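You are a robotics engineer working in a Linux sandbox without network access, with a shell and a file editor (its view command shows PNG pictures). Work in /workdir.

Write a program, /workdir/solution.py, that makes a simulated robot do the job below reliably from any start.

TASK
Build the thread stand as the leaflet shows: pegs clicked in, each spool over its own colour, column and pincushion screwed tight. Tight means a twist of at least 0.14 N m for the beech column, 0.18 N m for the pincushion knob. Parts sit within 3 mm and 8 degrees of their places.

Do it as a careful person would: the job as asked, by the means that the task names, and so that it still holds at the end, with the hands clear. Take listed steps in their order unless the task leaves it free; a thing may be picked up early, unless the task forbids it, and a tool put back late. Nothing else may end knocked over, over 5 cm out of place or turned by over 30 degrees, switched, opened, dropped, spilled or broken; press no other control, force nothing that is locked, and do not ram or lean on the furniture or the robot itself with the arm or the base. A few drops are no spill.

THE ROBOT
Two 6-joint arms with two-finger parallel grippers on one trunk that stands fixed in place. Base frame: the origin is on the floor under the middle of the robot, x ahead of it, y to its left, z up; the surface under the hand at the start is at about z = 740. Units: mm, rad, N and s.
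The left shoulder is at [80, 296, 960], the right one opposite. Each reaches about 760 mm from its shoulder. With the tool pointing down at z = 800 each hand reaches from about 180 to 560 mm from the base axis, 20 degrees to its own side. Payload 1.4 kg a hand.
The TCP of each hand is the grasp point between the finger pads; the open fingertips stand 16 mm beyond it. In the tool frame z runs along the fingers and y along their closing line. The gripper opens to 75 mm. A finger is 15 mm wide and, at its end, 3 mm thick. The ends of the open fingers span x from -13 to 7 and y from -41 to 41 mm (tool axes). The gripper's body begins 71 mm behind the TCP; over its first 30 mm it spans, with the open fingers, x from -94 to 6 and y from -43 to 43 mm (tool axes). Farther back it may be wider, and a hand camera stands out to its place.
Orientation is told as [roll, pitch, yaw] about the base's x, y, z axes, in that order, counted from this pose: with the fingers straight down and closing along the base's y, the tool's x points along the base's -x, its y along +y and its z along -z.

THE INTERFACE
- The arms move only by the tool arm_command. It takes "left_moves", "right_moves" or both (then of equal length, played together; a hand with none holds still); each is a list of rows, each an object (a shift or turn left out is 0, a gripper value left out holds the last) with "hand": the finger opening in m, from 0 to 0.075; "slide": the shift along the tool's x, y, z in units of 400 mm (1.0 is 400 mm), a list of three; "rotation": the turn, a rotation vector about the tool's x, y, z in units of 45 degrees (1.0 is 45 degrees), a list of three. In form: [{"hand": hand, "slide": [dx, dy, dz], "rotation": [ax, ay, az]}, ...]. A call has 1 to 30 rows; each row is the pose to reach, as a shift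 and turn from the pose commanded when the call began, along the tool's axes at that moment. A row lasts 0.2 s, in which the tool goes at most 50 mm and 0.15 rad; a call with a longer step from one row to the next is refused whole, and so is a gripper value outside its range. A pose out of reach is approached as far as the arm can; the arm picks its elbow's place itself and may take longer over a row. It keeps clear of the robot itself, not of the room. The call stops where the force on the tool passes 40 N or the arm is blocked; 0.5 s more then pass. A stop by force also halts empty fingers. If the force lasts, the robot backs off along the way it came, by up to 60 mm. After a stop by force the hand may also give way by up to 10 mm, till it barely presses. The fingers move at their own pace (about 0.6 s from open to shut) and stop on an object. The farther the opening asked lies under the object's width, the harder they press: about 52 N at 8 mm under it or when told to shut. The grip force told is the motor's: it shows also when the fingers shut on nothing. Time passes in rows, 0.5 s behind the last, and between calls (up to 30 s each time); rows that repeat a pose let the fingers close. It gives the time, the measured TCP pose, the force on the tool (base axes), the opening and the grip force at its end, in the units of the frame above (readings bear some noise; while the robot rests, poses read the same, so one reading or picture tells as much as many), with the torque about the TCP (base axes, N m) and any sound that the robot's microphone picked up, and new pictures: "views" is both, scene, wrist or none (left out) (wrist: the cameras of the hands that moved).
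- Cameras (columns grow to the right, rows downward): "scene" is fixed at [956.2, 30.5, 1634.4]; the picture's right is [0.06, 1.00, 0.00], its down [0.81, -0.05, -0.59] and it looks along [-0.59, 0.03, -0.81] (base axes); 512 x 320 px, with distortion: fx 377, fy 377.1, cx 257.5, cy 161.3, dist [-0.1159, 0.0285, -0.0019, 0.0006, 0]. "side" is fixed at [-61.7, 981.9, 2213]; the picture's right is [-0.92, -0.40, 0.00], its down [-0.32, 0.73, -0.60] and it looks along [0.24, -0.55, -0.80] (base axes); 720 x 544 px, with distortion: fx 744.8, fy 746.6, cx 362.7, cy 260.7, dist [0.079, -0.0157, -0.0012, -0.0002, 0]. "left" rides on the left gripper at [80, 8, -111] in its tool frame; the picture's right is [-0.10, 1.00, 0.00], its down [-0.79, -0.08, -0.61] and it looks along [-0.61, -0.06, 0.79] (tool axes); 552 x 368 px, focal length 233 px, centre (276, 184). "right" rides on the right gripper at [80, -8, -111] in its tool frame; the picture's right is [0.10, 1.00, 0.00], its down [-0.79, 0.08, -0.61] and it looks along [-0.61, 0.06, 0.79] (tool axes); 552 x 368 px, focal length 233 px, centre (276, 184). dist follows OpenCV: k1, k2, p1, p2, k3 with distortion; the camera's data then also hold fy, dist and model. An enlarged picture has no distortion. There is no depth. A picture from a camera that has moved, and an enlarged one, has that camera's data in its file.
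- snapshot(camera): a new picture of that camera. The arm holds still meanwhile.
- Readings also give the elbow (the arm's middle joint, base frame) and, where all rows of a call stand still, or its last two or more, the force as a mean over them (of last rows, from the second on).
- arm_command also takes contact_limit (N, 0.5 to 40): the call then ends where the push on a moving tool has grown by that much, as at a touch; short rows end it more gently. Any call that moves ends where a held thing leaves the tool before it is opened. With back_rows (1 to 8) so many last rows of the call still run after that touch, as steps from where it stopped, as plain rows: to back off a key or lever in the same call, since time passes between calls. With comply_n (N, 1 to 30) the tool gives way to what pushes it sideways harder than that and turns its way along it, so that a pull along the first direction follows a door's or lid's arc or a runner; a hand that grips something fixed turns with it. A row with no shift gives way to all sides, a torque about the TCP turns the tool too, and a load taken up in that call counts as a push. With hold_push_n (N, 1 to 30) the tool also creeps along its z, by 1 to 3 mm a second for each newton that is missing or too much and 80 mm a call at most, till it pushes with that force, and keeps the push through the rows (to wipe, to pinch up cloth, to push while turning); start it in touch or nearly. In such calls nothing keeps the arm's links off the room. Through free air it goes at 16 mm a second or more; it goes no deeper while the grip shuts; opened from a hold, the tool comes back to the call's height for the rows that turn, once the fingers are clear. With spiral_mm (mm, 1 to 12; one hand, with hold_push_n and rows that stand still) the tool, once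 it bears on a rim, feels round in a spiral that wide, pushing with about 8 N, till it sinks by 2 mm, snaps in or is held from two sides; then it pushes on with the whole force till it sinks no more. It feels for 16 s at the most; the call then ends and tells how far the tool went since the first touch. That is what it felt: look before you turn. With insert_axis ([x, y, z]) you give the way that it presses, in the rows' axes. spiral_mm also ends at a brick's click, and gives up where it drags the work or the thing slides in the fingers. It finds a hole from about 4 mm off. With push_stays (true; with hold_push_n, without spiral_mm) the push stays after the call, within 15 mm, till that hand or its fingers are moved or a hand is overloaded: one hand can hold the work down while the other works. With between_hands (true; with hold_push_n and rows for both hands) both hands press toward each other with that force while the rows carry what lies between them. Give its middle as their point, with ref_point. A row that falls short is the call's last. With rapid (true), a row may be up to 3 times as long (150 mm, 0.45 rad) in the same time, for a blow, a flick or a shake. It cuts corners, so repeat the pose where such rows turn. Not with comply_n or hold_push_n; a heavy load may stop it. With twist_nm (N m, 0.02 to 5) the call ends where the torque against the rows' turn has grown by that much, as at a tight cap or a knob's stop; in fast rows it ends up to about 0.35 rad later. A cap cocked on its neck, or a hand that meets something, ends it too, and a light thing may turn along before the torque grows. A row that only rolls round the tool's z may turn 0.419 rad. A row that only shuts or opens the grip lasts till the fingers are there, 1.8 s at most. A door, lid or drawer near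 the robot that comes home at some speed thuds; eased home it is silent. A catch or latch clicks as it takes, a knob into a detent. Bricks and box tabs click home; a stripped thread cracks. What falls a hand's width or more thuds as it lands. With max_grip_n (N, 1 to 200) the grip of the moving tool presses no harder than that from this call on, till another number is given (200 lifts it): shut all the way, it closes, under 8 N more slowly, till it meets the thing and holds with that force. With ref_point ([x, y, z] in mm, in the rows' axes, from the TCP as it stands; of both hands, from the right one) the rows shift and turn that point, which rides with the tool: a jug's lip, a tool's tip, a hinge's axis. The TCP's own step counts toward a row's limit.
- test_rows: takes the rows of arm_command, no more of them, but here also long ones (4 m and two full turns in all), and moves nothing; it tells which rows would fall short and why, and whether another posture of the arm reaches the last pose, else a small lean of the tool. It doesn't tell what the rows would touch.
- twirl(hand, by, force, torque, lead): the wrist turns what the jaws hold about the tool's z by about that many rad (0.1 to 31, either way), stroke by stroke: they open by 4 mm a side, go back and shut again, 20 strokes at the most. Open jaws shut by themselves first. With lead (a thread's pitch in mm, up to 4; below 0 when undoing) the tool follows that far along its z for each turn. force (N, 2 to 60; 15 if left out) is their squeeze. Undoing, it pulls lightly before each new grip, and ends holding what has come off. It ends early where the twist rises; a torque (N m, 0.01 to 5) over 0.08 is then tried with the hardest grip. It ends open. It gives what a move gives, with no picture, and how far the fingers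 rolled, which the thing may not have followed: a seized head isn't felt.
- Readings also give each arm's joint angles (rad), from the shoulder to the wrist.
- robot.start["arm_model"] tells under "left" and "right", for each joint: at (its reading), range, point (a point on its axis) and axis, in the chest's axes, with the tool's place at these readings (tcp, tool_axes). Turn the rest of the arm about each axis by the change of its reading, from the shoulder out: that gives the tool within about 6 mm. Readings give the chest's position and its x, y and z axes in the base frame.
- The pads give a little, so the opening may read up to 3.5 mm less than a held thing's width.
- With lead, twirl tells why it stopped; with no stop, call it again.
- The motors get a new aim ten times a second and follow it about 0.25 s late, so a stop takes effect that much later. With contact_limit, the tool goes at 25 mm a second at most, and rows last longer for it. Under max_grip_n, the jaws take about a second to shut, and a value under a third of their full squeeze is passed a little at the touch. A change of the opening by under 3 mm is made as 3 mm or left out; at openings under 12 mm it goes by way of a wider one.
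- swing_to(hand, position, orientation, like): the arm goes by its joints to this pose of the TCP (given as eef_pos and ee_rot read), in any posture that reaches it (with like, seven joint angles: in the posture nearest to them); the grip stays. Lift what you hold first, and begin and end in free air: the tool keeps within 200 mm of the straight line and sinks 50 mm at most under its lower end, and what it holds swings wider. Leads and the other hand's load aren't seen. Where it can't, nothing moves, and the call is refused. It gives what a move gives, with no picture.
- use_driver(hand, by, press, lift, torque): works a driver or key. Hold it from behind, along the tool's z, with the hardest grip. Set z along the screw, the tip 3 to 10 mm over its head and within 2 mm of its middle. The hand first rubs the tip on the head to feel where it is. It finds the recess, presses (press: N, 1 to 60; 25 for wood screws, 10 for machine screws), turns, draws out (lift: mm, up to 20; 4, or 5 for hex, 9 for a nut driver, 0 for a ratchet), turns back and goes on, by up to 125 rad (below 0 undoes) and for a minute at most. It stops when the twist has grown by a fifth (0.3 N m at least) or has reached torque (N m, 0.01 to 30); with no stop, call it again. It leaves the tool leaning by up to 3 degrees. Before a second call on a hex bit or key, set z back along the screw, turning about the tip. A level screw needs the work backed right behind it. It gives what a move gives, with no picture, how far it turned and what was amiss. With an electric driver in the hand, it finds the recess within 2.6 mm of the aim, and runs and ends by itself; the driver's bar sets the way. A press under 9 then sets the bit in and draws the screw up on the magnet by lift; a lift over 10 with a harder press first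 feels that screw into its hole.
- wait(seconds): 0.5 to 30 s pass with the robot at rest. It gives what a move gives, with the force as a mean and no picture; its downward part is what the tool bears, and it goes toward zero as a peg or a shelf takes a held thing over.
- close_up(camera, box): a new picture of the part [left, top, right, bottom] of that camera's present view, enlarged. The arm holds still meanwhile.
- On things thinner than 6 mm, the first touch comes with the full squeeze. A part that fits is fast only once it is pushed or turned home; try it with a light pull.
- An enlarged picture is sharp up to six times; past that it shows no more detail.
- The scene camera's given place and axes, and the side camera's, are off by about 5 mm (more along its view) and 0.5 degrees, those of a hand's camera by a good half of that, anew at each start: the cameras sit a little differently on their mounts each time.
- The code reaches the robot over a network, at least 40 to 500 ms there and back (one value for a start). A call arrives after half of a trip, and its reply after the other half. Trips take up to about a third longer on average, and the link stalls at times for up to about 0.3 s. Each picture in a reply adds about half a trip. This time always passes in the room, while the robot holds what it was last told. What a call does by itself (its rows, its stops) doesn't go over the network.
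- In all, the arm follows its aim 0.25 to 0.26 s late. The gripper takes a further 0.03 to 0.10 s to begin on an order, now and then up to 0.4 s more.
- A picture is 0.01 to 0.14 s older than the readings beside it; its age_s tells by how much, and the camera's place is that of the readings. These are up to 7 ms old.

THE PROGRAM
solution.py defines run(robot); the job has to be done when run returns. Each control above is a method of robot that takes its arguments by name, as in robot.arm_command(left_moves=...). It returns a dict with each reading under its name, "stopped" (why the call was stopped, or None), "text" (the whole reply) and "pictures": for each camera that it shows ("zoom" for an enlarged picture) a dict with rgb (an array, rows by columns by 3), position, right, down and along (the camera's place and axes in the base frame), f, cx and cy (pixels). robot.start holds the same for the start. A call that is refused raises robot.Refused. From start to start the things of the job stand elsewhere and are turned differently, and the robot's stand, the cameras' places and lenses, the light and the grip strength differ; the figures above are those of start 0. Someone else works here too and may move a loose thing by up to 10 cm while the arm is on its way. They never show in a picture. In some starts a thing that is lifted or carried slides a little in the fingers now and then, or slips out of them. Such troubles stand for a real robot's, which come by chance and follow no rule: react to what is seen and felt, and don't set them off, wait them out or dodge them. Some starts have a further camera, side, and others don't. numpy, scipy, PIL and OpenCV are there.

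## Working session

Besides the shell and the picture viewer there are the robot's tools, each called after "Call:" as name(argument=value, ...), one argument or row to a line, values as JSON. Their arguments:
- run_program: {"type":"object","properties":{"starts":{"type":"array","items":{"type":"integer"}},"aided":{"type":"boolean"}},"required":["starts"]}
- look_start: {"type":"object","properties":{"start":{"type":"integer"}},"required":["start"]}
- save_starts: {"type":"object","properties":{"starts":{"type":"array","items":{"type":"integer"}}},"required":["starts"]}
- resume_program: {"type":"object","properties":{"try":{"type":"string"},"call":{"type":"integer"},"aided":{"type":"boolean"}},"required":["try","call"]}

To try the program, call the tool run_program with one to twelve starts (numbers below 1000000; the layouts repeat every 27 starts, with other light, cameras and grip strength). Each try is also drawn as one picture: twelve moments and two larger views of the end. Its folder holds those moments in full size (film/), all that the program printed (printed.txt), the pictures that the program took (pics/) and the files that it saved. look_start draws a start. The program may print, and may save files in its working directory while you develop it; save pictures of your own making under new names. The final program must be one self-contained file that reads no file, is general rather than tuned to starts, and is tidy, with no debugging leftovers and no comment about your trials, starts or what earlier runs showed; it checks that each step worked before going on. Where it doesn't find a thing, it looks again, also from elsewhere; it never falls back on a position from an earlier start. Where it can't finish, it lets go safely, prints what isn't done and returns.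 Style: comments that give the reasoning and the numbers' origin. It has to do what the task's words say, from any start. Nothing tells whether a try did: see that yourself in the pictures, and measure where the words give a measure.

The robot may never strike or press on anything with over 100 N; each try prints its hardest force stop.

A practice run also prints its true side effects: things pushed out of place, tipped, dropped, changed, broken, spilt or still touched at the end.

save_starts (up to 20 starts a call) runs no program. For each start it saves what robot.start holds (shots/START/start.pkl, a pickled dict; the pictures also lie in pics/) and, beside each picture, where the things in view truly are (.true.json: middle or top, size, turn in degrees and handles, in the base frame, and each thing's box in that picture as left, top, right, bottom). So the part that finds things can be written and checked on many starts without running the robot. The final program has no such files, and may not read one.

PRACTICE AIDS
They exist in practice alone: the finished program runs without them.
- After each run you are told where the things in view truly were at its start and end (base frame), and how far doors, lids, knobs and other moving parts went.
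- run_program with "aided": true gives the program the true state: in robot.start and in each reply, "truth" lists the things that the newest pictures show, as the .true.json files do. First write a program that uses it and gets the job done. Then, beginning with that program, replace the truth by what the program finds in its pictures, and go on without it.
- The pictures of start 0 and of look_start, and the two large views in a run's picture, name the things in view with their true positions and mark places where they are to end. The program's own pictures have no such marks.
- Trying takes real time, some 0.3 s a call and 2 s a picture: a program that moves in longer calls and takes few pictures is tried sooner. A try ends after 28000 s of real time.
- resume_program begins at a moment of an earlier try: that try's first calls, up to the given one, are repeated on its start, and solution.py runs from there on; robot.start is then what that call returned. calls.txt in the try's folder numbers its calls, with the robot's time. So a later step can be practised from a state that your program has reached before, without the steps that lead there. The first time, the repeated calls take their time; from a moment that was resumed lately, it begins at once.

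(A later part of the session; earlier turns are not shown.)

Call:
run_program(
  starts=[1,2,3,4,5,6,7,8,9,10,18,12],
  aided=true,
)

```text
start 1: the program ran to its end; ended at 1199 s after 716 calls; force stops 2, the hardest at 83 N; side effects: none; picture: runs/021_start1/film.png
truly, at the start (base frame, mm): thread stand base middle [505.0, 45.0, 760.0], turned -86.0 degrees; cotton spool middle [510.0, -274.0, 764.0], turned -140.0 degrees; cotton spool middle [344.0, -111.0, 760.0], turned -165.0 degrees; cotton spool middle [606.0, -296.0, 764.0], turned 179.0 degrees; cotton spool middle [382.0, -245.0, 764.0], turned 37.0 degrees; cotton spool middle [386.0, -329.0, 764.0], turned 167.0 degrees; bobbin shelf middle [594.0, 278.0, 757.0], turned -68.0 degrees; pink bobbin middle [536.0, -198.0, 750.0], turned 144.0 degrees; pink bobbin middle [579.0, -229.0, 750.0], turned -164.0 degrees; pink bobbin middle [548.0, -354.0, 750.0], turned 1.0 degrees; beech column middle [606.0, 408.0, 796.0], turned -88.0 degrees; spool peg middle [406.0, 408.0, 780.0], turned -88.0 degrees; spool peg middle [408.0, 323.0, 780.0], turned -88.0 degrees; spool peg middle [410.0, 238.0, 780.0], turned -88.0 degrees; spool peg middle [487.0, 370.0, 780.0], turned -88.0 degrees; spool peg middle [489.0, 280.0, 780.0], turned -88.0 degrees
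truly, at the end (base frame, mm): thread stand base middle [491.0, 75.0, 760.0], turned -61.0 degrees; cotton spool middle [510.0, -274.0, 764.0], turned -140.0 degrees; cotton spool middle [344.0, -111.0, 760.0], turned -165.0 degrees; cotton spool middle [606.0, -296.0, 764.0], turned 179.0 degrees; cotton spool middle [382.0, -245.0, 764.0], turned 37.0 degrees; cotton spool middle [386.0, -329.0, 764.0], turned 167.0 degrees; bobbin shelf middle [594.0, 278.0, 757.0], turned -69.0 degrees; pink bobbin middle [536.0, -198.0, 750.0], turned 144.0 degrees; pink bobbin middle [579.0, -229.0, 750.0], turned -164.0 degrees; pink bobbin middle [548.0, -354.0, 750.0], turned 1.0 degrees; beech column middle [491.0, 75.0, 818.0], turned -107.0 degrees; spool peg middle [406.0, 408.0, 780.0], turned -89.0 degrees; spool peg middle [552.0, 67.0, 798.0], turned -112.0 degrees; spool peg middle [618.0, 459.0, 756.0], turned -8.0 degrees; spool peg middle [487.0, 370.0, 780.0], turned -89.0 degrees; spool peg middle [489.0, 280.0, 780.0], turned -89.0 degrees
The base isn't where it was expected; looking for it.
Setback: the base has been found again.
The column is on.
The peg is on.
Setback: the left arm was stopped: stopped in row 5 (left hand): the force on the tool passed its limit at 59 N (the readings are from after the stop); the commanded pose is now the measured one.
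The base isn't where it was expected; looking for it.
Setback: the base has been found again.
Setback: the left arm was stopped: stopped in row 5 (left hand): the arm was blocked; the commanded pose is now the measured one.
Setback: the left arm was stopped: stopped in row 5 (left hand): the arm was blocked; the commanded pose is now the measured one.
Setback: the left arm was stopped: stopped in row 1 (left hand): the force on the tool passed its limit at 83 N (the readings are from after the stop); the commanded pose is now the measured one.
The base isn't where it was expected; looking for it.
Setback: the base has been found again.
Setback: the left arm was stopped: stopped in row 5 (left hand): the arm was blocked; the commanded pose is now the measured one.
Setback: the left arm was stopped: stopped in row 5 (left hand): the arm was blocked; the commanded pose is now the measured one.
Setback: the left arm was stopped: stopped in row 5 (left hand): the arm was blocked; the commanded pose is now the measured one.
Setback: the left arm was stopped: stopped in row 5 (left hand): the arm was blocked; the commanded pose is now the measured one.
Setback: the left arm was stopped: stopped in row 5 (left hand): the arm was blocked; the commanded pose is now the measured one.
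Setback: the left arm was stopped: stopped in row 5 (left hand): the arm was blocked; the commanded pose is now the measured one.
Setback: the left arm was stopped: stopped in row 5 (left hand): the arm was blocked; the commanded pose is now the measured one.
Setback: the left arm was stopped: stopped in row 5 (left hand): the arm was blocked; the commanded pose is now the measured one.
The peg isn't where it was expected; looking for it.
Setback: the peg has turned up elsewhere.
Not done: peg, peg, peg, peg, blue spool, white spool, red spool, yellow spool, green spool, shelf, bobbin, bobbin, bobbin, pincushion.

start 2: the program ran to its end; ended at 101 s after 35 calls; force stops 0; side effects: none; picture: runs/021_start2/film.png
truly, at the start (base frame, mm): thread stand base middle [526.0, 9.0, 760.0], turned -103.0 degrees; cotton spool middle [605.0, -366.0, 764.0], turned -113.0 degrees; cotton spool middle [500.0, -185.0, 764.0], turned 0.0 degrees; cotton spool middle [551.0, -368.0, 764.0], turned -151.0 degrees; cotton spool middle [375.0, -281.0, 764.0], turned 21.0 degrees; cotton spool middle [433.0, -323.0, 764.0], turned 90.0 degrees; bobbin shelf middle [614.0, 252.0, 757.0], turned -65.0 degrees; pink bobbin middle [385.0, -11.0, 746.0], turned 60.0 degrees; pink bobbin middle [438.0, -241.0, 750.0], turned -134.0 degrees; pink bobbin middle [370.0, -331.0, 750.0], turned -5.0 degrees; beech column middle [617.0, 383.0, 796.0], turned -85.0 degrees; spool peg middle [417.0, 370.0, 780.0], turned -85.0 degrees; spool peg middle [425.0, 285.0, 780.0], turned -85.0 degrees; spool peg middle [433.0, 201.0, 780.0], turned -85.0 degrees; spool peg middle [501.0, 337.0, 780.0], turned -85.0 degrees; spool peg middle [509.0, 248.0, 780.0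], turned -85.0 degrees
truly, at the end (base frame, mm): thread stand base middle [526.0, 9.0, 760.0], turned -103.0 degrees; cotton spool middle [605.0, -366.0, 764.0], turned -113.0 degrees; cotton spool middle [500.0, -185.0, 764.0], turned 0.0 degrees; cotton spool middle [551.0, -368.0, 764.0], turned -151.0 degrees; cotton spool middle [375.0, -281.0, 764.0], turned 21.0 degrees; cotton spool middle [433.0, -323.0, 764.0], turned 90.0 degrees; bobbin shelf middle [614.0, 252.0, 757.0], turned -65.0 degrees; pink bobbin middle [385.0, -11.0, 746.0], turned 60.0 degrees; pink bobbin middle [438.0, -241.0, 750.0], turned -134.0 degrees; pink bobbin middle [370.0, -331.0, 750.0], turned -5.0 degrees; beech column middle [617.0, 383.0, 796.0], turned -85.0 degrees; spool peg middle [417.0, 370.0, 780.0], turned -85.0 degrees; spool peg middle [425.0, 285.0, 780.0], turned -85.0 degrees; spool peg middle [433.0, 201.0, 780.0], turned -85.0 degrees; spool peg middle [501.0, 337.0, 780.0], turned -85.0 degrees; spool peg middle [509.0, 248.0, 780.0], turned -85.0 degrees
Setback: the base can't be found.
Setback: the base can't be found.
Setback: the base can't be found.
Not done: column, peg, peg, peg, peg, peg, red spool, yellow spool, green spool, blue spool, white spool, shelf, bobbin, bobbin, bobbin, pincushion.

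start 3: the program ran to its end; ended at 98 s after 35 calls; force stops 0; side effects: none; picture: runs/021_start3/film.png
truly, at the start (base frame, mm): thread stand base middle [498.0, 3.0, 760.0], turned 45.0 degrees; cotton spool middle [466.0, -316.0, 764.0], turned 103.0 degrees; cotton spool middle [531.0, -177.0, 764.0], turned -64.0 degrees; cotton spool middle [547.0, -234.0, 764.0], turned 59.0 degrees; cotton spool middle [499.0, -372.0, 764.0], turned 19.0 degrees; cotton spool middle [395.0, -329.0, 764.0], turned -7.0 degrees; bobbin shelf middle [587.0, 260.0, 757.0], turned -72.0 degrees; pink bobbin middle [658.0, -179.0, 754.0], turned 154.0 degrees; pink bobbin middle [619.0, -327.0, 750.0], turned 73.0 degrees; pink bobbin middle [479.0, -272.0, 750.0], turned -80.0 degrees; beech column middle [607.0, 389.0, 796.0], turned -92.0 degrees; spool peg middle [407.0, 402.0, 780.0], turned -92.0 degrees; spool peg middle [404.0, 317.0, 780.0], turned -92.0 degrees; spool peg middle [401.0, 232.0, 780.0], turned -92.0 degrees; spool peg middle [486.0, 359.0, 780.0], turned -92.0 degrees; spool peg middle [482.0, 269.0, 780.0], turned -92.0 degrees
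truly, at the end (base frame, mm): thread stand base middle [498.0, 3.0, 760.0], turned 45.0 degrees; cotton spool middle [466.0, -316.0, 764.0], turned 103.0 degrees; cotton spool middle [531.0, -177.0, 764.0], turned -64.0 degrees; cotton spool middle [547.0, -234.0, 764.0], turned 59.0 degrees; cotton spool middle [499.0, -372.0, 764.0], turned 19.0 degrees; cotton spool middle [395.0, -329.0, 764.0], turned -7.0 degrees; bobbin shelf middle [587.0, 260.0, 757.0], turned -72.0 degrees; pink bobbin middle [658.0, -179.0, 754.0], turned 154.0 degrees; pink bobbin middle [619.0, -327.0, 750.0], turned 73.0 degrees; pink bobbin middle [479.0, -272.0, 750.0], turned -80.0 degrees; beech column middle [607.0, 389.0, 796.0], turned -92.0 degrees; spool peg middle [407.0, 402.0, 780.0], turned -92.0 degrees; spool peg middle [404.0, 317.0, 780.0], turned -92.0 degrees; spool peg middle [401.0, 232.0, 780.0], turned -92.0 degrees; spool peg middle [486.0, 359.0, 780.0], turned -92.0 degrees; spool peg middle [482.0, 269.0, 780.0], turned -92.0 degrees
Setback: the base can't be found.
Setback: the base can't be found.
Setback: the base can't be found.
Not done: column, peg, peg, peg, peg, peg, red spool, yellow spool, green spool, blue spool, white spool, shelf, bobbin, bobbin, bobbin, pincushion.

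start 4: the program ran to its end; ended at 96 s after 35 calls; force stops 0; side effects: none; picture: runs/021_start4/film.png
truly, at the start (base frame, mm): thread stand base middle [327.0, 115.0, 760.0], turned -33.0 degrees; cotton spool middle [401.0, -178.0, 764.0], turned -170.0 degrees; cotton spool middle [460.0, -110.0, 764.0], turned 169.0 degrees; cotton spool middle [517.0, -187.0, 764.0], turned -104.0 degrees; cotton spool middle [274.0, -192.0, 764.0], turned 149.0 degrees; cotton spool middle [335.0, -258.0, 764.0], turned -136.0 degrees; bobbin shelf middle [498.0, 384.0, 757.0], turned -67.0 degrees; pink bobbin middle [528.0, 41.0, 746.0], turned 92.0 degrees; pink bobbin middle [353.0, -170.0, 750.0], turned -80.0 degrees; pink bobbin middle [419.0, -269.0, 750.0], turned -123.0 degrees; beech column middle [506.0, 515.0, 796.0], turned -87.0 degrees; spool peg middle [306.0, 509.0, 780.0], turned -87.0 degrees; spool peg middle [310.0, 424.0, 780.0], turned -87.0 degrees; spool peg middle [315.0, 339.0, 780.0], turned -87.0 degrees; spool peg middle [388.0, 473.0, 780.0], turned -87.0 degrees; spool peg middle [393.0, 383.0, 780.0], turned -87.0 degrees
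truly, at the end (base frame, mm): thread stand base middle [327.0, 115.0, 760.0], turned -33.0 degrees; cotton spool middle [401.0, -178.0, 764.0], turned -170.0 degrees; cotton spool middle [460.0, -110.0, 764.0], turned 169.0 degrees; cotton spool middle [517.0, -187.0, 764.0], turned -104.0 degrees; cotton spool middle [274.0, -192.0, 764.0], turned 149.0 degrees; cotton spool middle [335.0, -258.0, 764.0], turned -136.0 degrees; bobbin shelf middle [498.0, 384.0, 757.0], turned -67.0 degrees; pink bobbin middle [528.0, 41.0, 746.0], turned 92.0 degrees; pink bobbin middle [353.0, -170.0, 750.0], turned -80.0 degrees; pink bobbin middle [419.0, -269.0, 750.0], turned -123.0 degrees; beech column middle [506.0, 515.0, 796.0], turned -87.0 degrees; spool peg middle [306.0, 509.0, 780.0], turned -87.0 degrees; spool peg middle [310.0, 424.0, 780.0], turned -87.0 degrees; spool peg middle [315.0, 339.0, 780.0], turned -87.0 degrees; spool peg middle [388.0, 473.0, 780.0], turned -87.0 degrees; spool peg middle [393.0, 383.0, 780.0], turned -87.0 degrees
Setback: the base can't be found.
Setback: the base can't be found.
Setback: the base can't be found.
Not done: column, peg, peg, peg, peg, peg, red spool, yellow spool, green spool, blue spool, white spool, shelf, bobbin, bobbin, bobbin, pincushion.

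start 5: the program ran to its end; ended at 107 s after 37 calls; force stops 0; side effects: none; picture: runs/021_start5/film.png
truly, at the start (base frame, mm): thread stand base middle [422.0, 17.0, 760.0], turned 168.0 degrees; cotton spool middle [547.0, -296.0, 764.0], turned 139.0 degrees; cotton spool middle [405.0, -127.0, 760.0], turned 122.0 degrees; cotton spool middle [439.0, -379.0, 764.0], turned -35.0 degrees; cotton spool middle [591.0, -361.0, 764.0], turned 129.0 degrees; cotton spool middle [390.0, -310.0, 764.0], turned -77.0 degrees; bobbin shelf middle [596.0, 273.0, 757.0], turned -69.0 degrees; pink bobbin middle [623.0, -52.0, 746.0], turned -4.0 degrees; pink bobbin middle [498.0, -281.0, 750.0], turned -67.0 degrees; pink bobbin middle [532.0, -240.0, 750.0], turned 113.0 degrees; beech column middle [610.0, 403.0, 796.0], turned -89.0 degrees; spool peg middle [410.0, 405.0, 780.0], turned -89.0 degrees; spool peg middle [411.0, 320.0, 780.0], turned -89.0 degrees; spool peg middle [412.0, 235.0, 780.0], turned -89.0 degrees; spool peg middle [490.0, 366.0, 780.0], turned -89.0 degrees; spool peg middle [491.0, 276.0, 780.0], turned -89.0 degrees
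truly, at the end (base frame, mm): thread stand base middle [422.0, 17.0, 760.0], turned 168.0 degrees; cotton spool middle [547.0, -296.0, 764.0], turned 139.0 degrees; cotton spool middle [405.0, -127.0, 760.0], turned 122.0 degrees; cotton spool middle [439.0, -379.0, 764.0], turned -35.0 degrees; cotton spool middle [591.0, -361.0, 764.0], turned 129.0 degrees; cotton spool middle [390.0, -310.0, 764.0], turned -77.0 degrees; bobbin shelf middle [596.0, 273.0, 757.0], turned -69.0 degrees; pink bobbin middle [623.0, -52.0, 746.0], turned -4.0 degrees; pink bobbin middle [498.0, -281.0, 750.0], turned -67.0 degrees; pink bobbin middle [532.0, -240.0, 750.0], turned 113.0 degrees; beech column middle [610.0, 403.0, 796.0], turned -89.0 degrees; spool peg middle [410.0, 405.0, 780.0], turned -89.0 degrees; spool peg middle [411.0, 320.0, 780.0], turned -89.0 degrees; spool peg middle [412.0, 235.0, 780.0], turned -89.0 degrees; spool peg middle [490.0, 366.0, 780.0], turned -89.0 degrees; spool peg middle [491.0, 276.0, 780.0], turned -89.0 degrees
Setback: the base can't be found.
Setback: the base can't be found.
Setback: the base can't be found.
Not done: column, peg, peg, peg, peg, peg, red spool, yellow spool, green spool, blue spool, white spool, shelf, bobbin, bobbin, bobbin, pincushion.

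start 6: the program ran to its end; ended at 115 s after 36 calls; force stops 0; side effects: none; picture: runs/021_start6/film.png
truly, at the start (base frame, mm): thread stand base middle [393.0, -9.0, 760.0], turned -7.0 degrees; cotton spool middle [530.0, -393.0, 764.0], turned 95.0 degrees; cotton spool middle [315.0, -264.0, 764.0], turned 8.0 degrees; cotton spool middle [368.0, -332.0, 764.0], turned -74.0 degrees; cotton spool middle [446.0, -285.0, 764.0], turned -166.0 degrees; cotton spool middle [345.0, -394.0, 764.0], turned 100.0 degrees; bobbin shelf middle [485.0, 234.0, 757.0], turned -67.0 degrees; pink bobbin middle [360.0, -231.0, 750.0], turned 105.0 degrees; pink bobbin middle [313.0, -338.0, 750.0], turned 57.0 degrees; pink bobbin middle [498.0, -329.0, 750.0], turned 53.0 degrees; beech column middle [493.0, 364.0, 796.0], turned -87.0 degrees; spool peg middle [293.0, 359.0, 780.0], turned -87.0 degrees; spool peg middle [297.0, 274.0, 780.0], turned -87.0 degrees; spool peg middle [302.0, 189.0, 780.0], turned -87.0 degrees; spool peg middle [375.0, 323.0, 780.0], turned -87.0 degrees; spool peg middle [379.0, 233.0, 780.0], turned -87.0 degrees
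truly, at the end (base frame, mm): thread stand base middle [393.0, -9.0, 760.0], turned -7.0 degrees; cotton spool middle [530.0, -393.0, 764.0], turned 95.0 degrees; cotton spool middle [315.0, -264.0, 764.0], turned 8.0 degrees; cotton spool middle [368.0, -332.0, 764.0], turned -74.0 degrees; cotton spool middle [446.0, -285.0, 764.0], turned -166.0 degrees; cotton spool middle [345.0, -394.0, 764.0], turned 100.0 degrees; bobbin shelf middle [485.0, 234.0, 757.0], turned -67.0 degrees; pink bobbin middle [360.0, -231.0, 750.0], turned 105.0 degrees; pink bobbin middle [313.0, -338.0, 750.0], turned 57.0 degrees; pink bobbin middle [498.0, -329.0, 750.0], turned 53.0 degrees; beech column middle [493.0, 364.0, 796.0], turned -87.0 degrees; spool peg middle [293.0, 359.0, 780.0], turned -87.0 degrees; spool peg middle [297.0, 274.0, 780.0], turned -87.0 degrees; spool peg middle [302.0, 189.0, 780.0], turned -87.0 degrees; spool peg middle [375.0, 323.0, 780.0], turned -87.0 degrees; spool peg middle [379.0, 233.0, 780.0], turned -87.0 degrees
Setback: the base can't be found.
Setback: the base can't be found.
Setback: the base can't be found.
Not done: column, peg, peg, peg, peg, peg, red spool, yellow spool, green spool, blue spool, white spool, shelf, bobbin, bobbin, bobbin, pincushion.

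start 7: the program ran to its end; ended at 100 s after 35 calls; force stops 0; side effects: none; picture: runs/021_start7/film.png
truly, at the start (base frame, mm): thread stand base middle [364.0, 42.0, 760.0], turned 162.0 degrees; cotton spool middle [316.0, -182.0, 764.0], turned -92.0 degrees; cotton spool middle [458.0, -153.0, 764.0], turned -91.0 degrees; cotton spool middle [350.0, -324.0, 764.0], turned -23.0 degrees; cotton spool middle [294.0, -315.0, 764.0], turned 133.0 degrees; cotton spool middle [253.0, -208.0, 764.0], turned 100.0 degrees; bobbin shelf middle [456.0, 309.0, 757.0], turned -72.0 degrees; pink bobbin middle [445.0, -111.0, 750.0], turned -19.0 degrees; pink bobbin middle [376.0, -271.0, 750.0], turned 136.0 degrees; pink bobbin middle [308.0, -251.0, 750.0], turned -13.0 degrees; beech column middle [475.0, 438.0, 796.0], turned -92.0 degrees; spool peg middle [276.0, 450.0, 780.0], turned -92.0 degrees; spool peg middle [273.0, 365.0, 780.0], turned -92.0 degrees; spool peg middle [269.0, 280.0, 780.0], turned -92.0 degrees; spool peg middle [354.0, 407.0, 780.0], turned -92.0 degrees; spool peg middle [351.0, 317.0, 780.0], turned -92.0 degrees
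truly, at the end (base frame, mm): thread stand base middle [364.0, 42.0, 760.0], turned 162.0 degrees; cotton spool middle [316.0, -182.0, 764.0], turned -92.0 degrees; cotton spool middle [458.0, -153.0, 764.0], turned -91.0 degrees; cotton spool middle [350.0, -324.0, 764.0], turned -23.0 degrees; cotton spool middle [294.0, -315.0, 764.0], turned 133.0 degrees; cotton spool middle [253.0, -208.0, 764.0], turned 100.0 degrees; bobbin shelf middle [456.0, 309.0, 757.0], turned -72.0 degrees; pink bobbin middle [445.0, -111.0, 750.0], turned -19.0 degrees; pink bobbin middle [376.0, -271.0, 750.0], turned 136.0 degrees; pink bobbin middle [308.0, -251.0, 750.0], turned -13.0 degrees; beech column middle [475.0, 438.0, 796.0], turned -92.0 degrees; spool peg middle [276.0, 450.0, 780.0], turned -92.0 degrees; spool peg middle [273.0, 365.0, 780.0], turned -92.0 degrees; spool peg middle [269.0, 280.0, 780.0], turned -92.0 degrees; spool peg middle [354.0, 407.0, 780.0], turned -92.0 degrees; spool peg middle [351.0, 317.0, 780.0], turned -92.0 degrees
Setback: the base can't be found.
Setback: the base can't be found.
Setback: the base can't be found.
Not done: column, peg, peg, peg, peg, peg, red spool, yellow spool, green spool, blue spool, white spool, shelf, bobbin, bobbin, bobbin, pincushion.

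start 8: the program ran to its end; ended at 96 s after 35 calls; force stops 0; side effects: none; picture: runs/021_start8/film.png
truly, at the start (base frame, mm): thread stand base middle [518.0, -75.0, 760.0], turned -104.0 degrees; cotton spool middle [565.0, -337.0, 764.0], turned -94.0 degrees; cotton spool middle [373.0, -291.0, 764.0], turned -115.0 degrees; cotton spool middle [452.0, -437.0, 764.0], turned 161.0 degrees; cotton spool middle [476.0, -368.0, 764.0], turned 175.0 degrees; cotton spool middle [396.0, -459.0, 764.0], turned -92.0 degrees; bobbin shelf middle [619.0, 149.0, 757.0], turned -70.0 degrees; pink bobbin middle [367.0, -182.0, 746.0], turned -57.0 degrees; pink bobbin middle [606.0, -342.0, 758.0], turned -92.0 degrees; pink bobbin middle [531.0, -418.0, 750.0], turned -6.0 degrees; beech column middle [636.0, 279.0, 796.0], turned -90.0 degrees; spool peg middle [436.0, 286.0, 780.0], turned -90.0 degrees; spool peg middle [435.0, 201.0, 780.0], turned -90.0 degrees; spool peg middle [434.0, 116.0, 780.0], turned -90.0 degrees; spool peg middle [515.0, 245.0, 780.0], turned -90.0 degrees; spool peg middle [515.0, 155.0, 780.0], turned -90.0 degrees
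truly, at the end (base frame, mm): thread stand base middle [518.0, -75.0, 760.0], turned -104.0 degrees; cotton spool middle [565.0, -337.0, 764.0], turned -94.0 degrees; cotton spool middle [373.0, -291.0, 764.0], turned -115.0 degrees; cotton spool middle [452.0, -437.0, 764.0], turned 161.0 degrees; cotton spool middle [476.0, -368.0, 764.0], turned 175.0 degrees; cotton spool middle [396.0, -459.0, 764.0], turned -92.0 degrees; bobbin shelf middle [619.0, 149.0, 757.0], turned -70.0 degrees; pink bobbin middle [367.0, -182.0, 746.0], turned -57.0 degrees; pink bobbin middle [606.0, -342.0, 758.0], turned -92.0 degrees; pink bobbin middle [531.0, -418.0, 750.0], turned -6.0 degrees; beech column middle [636.0, 279.0, 796.0], turned -90.0 degrees; spool peg middle [436.0, 286.0, 780.0], turned -90.0 degrees; spool peg middle [435.0, 201.0, 780.0], turned -90.0 degrees; spool peg middle [434.0, 116.0, 780.0], turned -90.0 degrees; spool peg middle [515.0, 245.0, 780.0], turned -90.0 degrees; spool peg middle [515.0, 155.0, 780.0], turned -90.0 degrees
Setback: the base can't be found.
Setback: the base can't be found.
Setback: the base can't be found.
Not done: column, peg, peg, peg, peg, peg, red spool, yellow spool, green spool, blue spool, white spool, shelf, bobbin, bobbin, bobbin, pincushion.

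start 9: the program ran to its end; ended at 101 s after 36 calls; force stops 0; side effects: none; picture: runs/021_start9/film.png
truly, at the start (base frame, mm): thread stand base middle [311.0, 113.0, 760.0], turned -12.0 degrees; cotton spool middle [389.0, -133.0, 764.0], turned 62.0 degrees; cotton spool middle [457.0, -101.0, 764.0], turned 107.0 degrees; cotton spool middle [378.0, -204.0, 764.0], turned -17.0 degrees; cotton spool middle [364.0, -271.0, 764.0], turned -164.0 degrees; cotton spool middle [294.0, -280.0, 764.0], turned 18.0 degrees; bobbin shelf middle [467.0, 332.0, 757.0], turned -69.0 degrees; pink bobbin middle [390.0, -75.0, 750.0], turned -62.0 degrees; pink bobbin middle [278.0, -159.0, 750.0], turned 63.0 degrees; pink bobbin middle [425.0, -199.0, 758.0], turned -93.0 degrees; beech column middle [480.0, 463.0, 796.0], turned -89.0 degrees; spool peg middle [280.0, 464.0, 780.0], turned -89.0 degrees; spool peg middle [281.0, 379.0, 780.0], turned -89.0 degrees; spool peg middle [283.0, 294.0, 780.0], turned -89.0 degrees; spool peg middle [360.0, 425.0, 780.0], turned -89.0 degrees; spool peg middle [362.0, 335.0, 780.0], turned -89.0 degrees
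truly, at the end (base frame, mm): thread stand base middle [311.0, 113.0, 760.0], turned -12.0 degrees; cotton spool middle [389.0, -133.0, 764.0], turned 62.0 degrees; cotton spool middle [457.0, -101.0, 764.0], turned 107.0 degrees; cotton spool middle [378.0, -204.0, 764.0], turned -17.0 degrees; cotton spool middle [364.0, -271.0, 764.0], turned -164.0 degrees; cotton spool middle [294.0, -280.0, 764.0], turned 18.0 degrees; bobbin shelf middle [467.0, 332.0, 757.0], turned -69.0 degrees; pink bobbin middle [390.0, -75.0, 750.0], turned -62.0 degrees; pink bobbin middle [278.0, -159.0, 750.0], turned 63.0 degrees; pink bobbin middle [425.0, -199.0, 758.0], turned -93.0 degrees; beech column middle [480.0, 463.0, 796.0], turned -89.0 degrees; spool peg middle [280.0, 464.0, 780.0], turned -89.0 degrees; spool peg middle [281.0, 379.0, 780.0], turned -89.0 degrees; spool peg middle [283.0, 294.0, 780.0], turned -89.0 degrees; spool peg middle [360.0, 425.0, 780.0], turned -89.0 degrees; spool peg middle [362.0, 335.0, 780.0], turned -89.0 degrees
Setback: the base can't be found.
Setback: the base can't be found.
Setback: the base can't be found.
Not done: column, peg, peg, peg, peg, peg, red spool, yellow spool, green spool, blue spool, white spool, shelf, bobbin, bobbin, bobbin, pincushion.

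start 10: the program ran to its end; ended at 1862 s after 1078 calls; force stops 1, the hardest at 40 N; side effects: sew peg is still touched; picture: runs/021_start10/film.png
truly, at the start (base frame, mm): thread stand base middle [427.0, -64.0, 760.0], turned -12.0 degrees; cotton spool middle [490.0, -285.0, 764.0], turned -90.0 degrees; cotton spool middle [396.0, -218.0, 764.0], turned -147.0 degrees; cotton spool middle [429.0, -366.0, 764.0], turned -157.0 degrees; cotton spool middle [548.0, -421.0, 764.0], turned 81.0 degrees; cotton spool middle [425.0, -423.0, 764.0], turned -173.0 degrees; bobbin shelf middle [619.0, 169.0, 757.0], turned -67.0 degrees; pink bobbin middle [656.0, -182.0, 750.0], turned -169.0 degrees; pink bobbin middle [546.0, -294.0, 750.0], turned 104.0 degrees; pink bobbin middle [611.0, -366.0, 750.0], turned 79.0 degrees; beech column middle [628.0, 300.0, 796.0], turned -87.0 degrees; spool peg middle [428.0, 295.0, 780.0], turned -87.0 degrees; spool peg middle [432.0, 211.0, 780.0], turned -87.0 degrees; spool peg middle [436.0, 126.0, 780.0], turned -87.0 degrees; spool peg middle [510.0, 259.0, 780.0], turned -87.0 degrees; spool peg middle [514.0, 169.0, 780.0], turned -87.0 degrees
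truly, at the end (base frame, mm): thread stand base middle [439.0, -96.0, 760.0], turned -31.0 degrees; cotton spool middle [490.0, -285.0, 764.0], turned -90.0 degrees; cotton spool middle [396.0, -218.0, 764.0], turned -147.0 degrees; cotton spool middle [429.0, -366.0, 764.0], turned -157.0 degrees; cotton spool middle [548.0, -421.0, 764.0], turned 81.0 degrees; cotton spool middle [425.0, -423.0, 764.0], turned -173.0 degrees; bobbin shelf middle [619.0, 169.0, 757.0], turned -67.0 degrees; pink bobbin middle [656.0, -182.0, 750.0], turned -169.0 degrees; pink bobbin middle [546.0, -294.0, 750.0], turned 104.0 degrees; pink bobbin middle [611.0, -366.0, 750.0], turned 79.0 degrees; beech column middle [439.0, -96.0, 818.0], turned -157.0 degrees; spool peg middle [428.0, 295.0, 780.0], turned -87.0 degrees; spool peg middle [434.0, -35.0, 798.0], turned -124.0 degrees; spool peg middle [496.0, -73.0, 798.0], turned -58.0 degrees; spool peg middle [510.0, 259.0, 780.0], turned -87.0 degrees; spool peg middle [470.0, -148.0, 927.0], turned -122.0 degrees
.
The peg is on.
Setback: the right arm was stopped: stopped in row 5 (right hand): the arm was blocked; the commanded pose is now the measured one.
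Setback: the right arm was stopped: stopped in row 5 (right hand): the arm was blocked; the commanded pose is now the measured one.
Setback: the right arm was stopped: stopped in row 5 (right hand): the arm was blocked; the commanded pose is now the measured one.
Setback: the right arm was stopped: stopped in row 5 (right hand): the arm was blocked; the commanded pose is now the measured one.
Setback: the right arm was stopped: stopped in row 5 (right hand): the arm was blocked; the commanded pose is now the measured one.
Setback: the right arm was stopped: stopped in row 5 (right hand): the arm was blocked; the commanded pose is now the measured one.
Setback: the right arm was stopped: stopped in row 5 (right hand): the arm was blocked; the commanded pose is now the measured one.
Setback: the right arm was stopped: stopped in row 5 (right hand): the arm was blocked; the commanded pose is now the measured one.
Setback: the right arm was stopped: stopped in row 5 (right hand): the arm was blocked; the commanded pose is now the measured one.
Setback: the right arm was stopped: stopped in row 5 (right hand): the arm was blocked; the commanded pose is now the measured one.
Setback: the right arm was stopped: stopped in row 5 (right hand): the arm was blocked; the commanded pose is now the measured one.
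Setback: the right arm was stopped: stopped in row 5 (right hand): the arm was blocked; the commanded pose is now the measured one.
Setback: the right arm was stopped: stopped in row 5 (right hand): the arm was blocked; the commanded pose is now the measured one.
Setback: the right arm was stopped: stopped in row 5 (right hand): the arm was blocked; the commanded pose is now the measured one.
Setback: the peg can't be set down.
Setback: the peg can't be set down.
Setback: the peg can't be set down.
Setback: the peg can't be set down.
Setback: the peg can't be set down.
Setback: the peg can't be set down.
Setback: the peg can't be set down.
Setback: the peg can't be set down.
Setback: the peg can't be set down.
Setback: the peg can't be set down.
Setback: the peg can't be set down.
Setback: the peg can't be set down.
Setback: the peg can't be set down.
Setback: the peg can't be set down.
Not done: peg, peg, peg, yellow spool, green spool, blue spool, white spool, red spool, shelf, bobbin, bobbin, bobbin, pincushion.

start 18: the program ran to its end; ended at 96 s after 35 calls; force stops 0; side effects: none; picture: runs/021_start18/film.png
truly, at the start (base frame, mm): thread stand base middle [443.0, 106.0, 760.0], turned -31.0 degrees; cotton spool middle [490.0, -135.0, 764.0], turned -90.0 degrees; cotton spool middle [637.0, 81.0, 760.0], turned 48.0 degrees; cotton spool middle [409.0, -158.0, 764.0], turned -135.0 degrees; cotton spool middle [418.0, -214.0, 764.0], turned 11.0 degrees; cotton spool middle [552.0, -277.0, 764.0], turned 3.0 degrees; bobbin shelf middle [609.0, 360.0, 757.0], turned -69.0 degrees; pink bobbin middle [403.0, -57.0, 754.0], turned -156.0 degrees; pink bobbin middle [453.0, -278.0, 750.0], turned 156.0 degrees; pink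 bobbin middle [614.0, -191.0, 750.0], turned -5.0 degrees; beech column middle [622.0, 490.0, 796.0], turned -89.0 degrees; spool peg middle [422.0, 491.0, 780.0], turned -89.0 degrees; spool peg middle [423.0, 406.0, 780.0], turned -89.0 degrees; spool peg middle [425.0, 321.0, 780.0], turned -89.0 degrees; spool peg middle [502.0, 453.0, 780.0], turned -89.0 degrees; spool peg middle [504.0, 363.0, 780.0], turned -89.0 degrees
truly, at the end (base frame, mm): thread stand base middle [443.0, 106.0, 760.0], turned -31.0 degrees; cotton spool middle [490.0, -135.0, 764.0], turned -90.0 degrees; cotton spool middle [637.0, 81.0, 760.0], turned 48.0 degrees; cotton spool middle [409.0, -158.0, 764.0], turned -135.0 degrees; cotton spool middle [418.0, -214.0, 764.0], turned 11.0 degrees; cotton spool middle [552.0, -277.0, 764.0], turned 3.0 degrees; bobbin shelf middle [609.0, 360.0, 757.0], turned -69.0 degrees; pink bobbin middle [403.0, -57.0, 754.0], turned -156.0 degrees; pink bobbin middle [453.0, -278.0, 750.0], turned 156.0 degrees; pink bobbin middle [614.0, -191.0, 750.0], turned -5.0 degrees; beech column middle [622.0, 490.0, 796.0], turned -89.0 degrees; spool peg middle [422.0, 491.0, 780.0], turned -89.0 degrees; spool peg middle [423.0, 406.0, 780.0], turned -89.0 degrees; spool peg middle [425.0, 321.0, 780.0], turned -89.0 degrees; spool peg middle [502.0, 453.0, 780.0], turned -89.0 degrees; spool peg middle [504.0, 363.0, 780.0], turned -89.0 degrees
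Setback: the base can't be found.
Setback: the base can't be found.
Setback: the base can't be found.
Not done: column, peg, peg, peg, peg, peg, red spool, yellow spool, green spool, blue spool, white spool, shelf, bobbin, bobbin, bobbin, pincushion.

start 12: the program ran to its end; ended at 104 s after 35 calls; force stops 0; side effects: none; picture: runs/021_start12/film.png
truly, at the start (base frame, mm): thread stand base middle [321.0, -3.0, 760.0], turned -36.0 degrees; cotton spool middle [280.0, -239.0, 764.0], turned -87.0 degrees; cotton spool middle [325.0, -196.0, 764.0], turned -28.0 degrees; cotton spool middle [380.0, -353.0, 764.0], turned -167.0 degrees; cotton spool middle [471.0, -300.0, 764.0], turned -60.0 degrees; cotton spool middle [319.0, -359.0, 764.0], turned 41.0 degrees; bobbin shelf middle [479.0, 259.0, 757.0], turned -70.0 degrees; pink bobbin middle [209.0, -212.0, 750.0], turned 175.0 degrees; pink bobbin middle [339.0, -299.0, 750.0], turned -127.0 degrees; pink bobbin middle [373.0, -247.0, 750.0], turned -168.0 degrees; beech column middle [493.0, 389.0, 796.0], turned -90.0 degrees; spool peg middle [293.0, 393.0, 780.0], turned -90.0 degrees; spool peg middle [294.0, 308.0, 780.0], turned -90.0 degrees; spool peg middle [294.0, 223.0, 780.0], turned -90.0 degrees; spool peg middle [373.0, 353.0, 780.0], turned -90.0 degrees; spool peg middle [374.0, 263.0, 780.0], turned -90.0 degrees
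truly, at the end (base frame, mm): thread stand base middle [321.0, -3.0, 760.0], turned -36.0 degrees; cotton spool middle [280.0, -239.0, 764.0], turned -87.0 degrees; cotton spool middle [325.0, -196.0, 764.0], turned -28.0 degrees; cotton spool middle [380.0, -353.0, 764.0], turned -167.0 degrees; cotton spool middle [471.0, -300.0, 764.0], turned -60.0 degrees; cotton spool middle [319.0, -359.0, 764.0], turned 41.0 degrees; bobbin shelf middle [479.0, 259.0, 757.0], turned -70.0 degrees; pink bobbin middle [209.0, -212.0, 750.0], turned 175.0 degrees; pink bobbin middle [339.0, -299.0, 750.0], turned -127.0 degrees; pink bobbin middle [373.0, -247.0, 750.0], turned -168.0 degrees; beech column middle [493.0, 389.0, 796.0], turned -90.0 degrees; spool peg middle [293.0, 393.0, 780.0], turned -90.0 degrees; spool peg middle [294.0, 308.0, 780.0], turned -90.0 degrees; spool peg middle [294.0, 223.0, 780.0], turned -90.0 degrees; spool peg middle [373.0, 353.0, 780.0], turned -90.0 degrees; spool peg middle [374.0, 263.0, 780.0], turned -90.0 degrees
Setback: the base can't be found.
Setback: the base can't be found.
Setback: the base can't be found.
Not done: column, peg, peg, peg, peg, peg, red spool, yellow spool, green spool, blue spool, white spool, shelf, bobbin, bobbin, bobbin, pincushion.
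```

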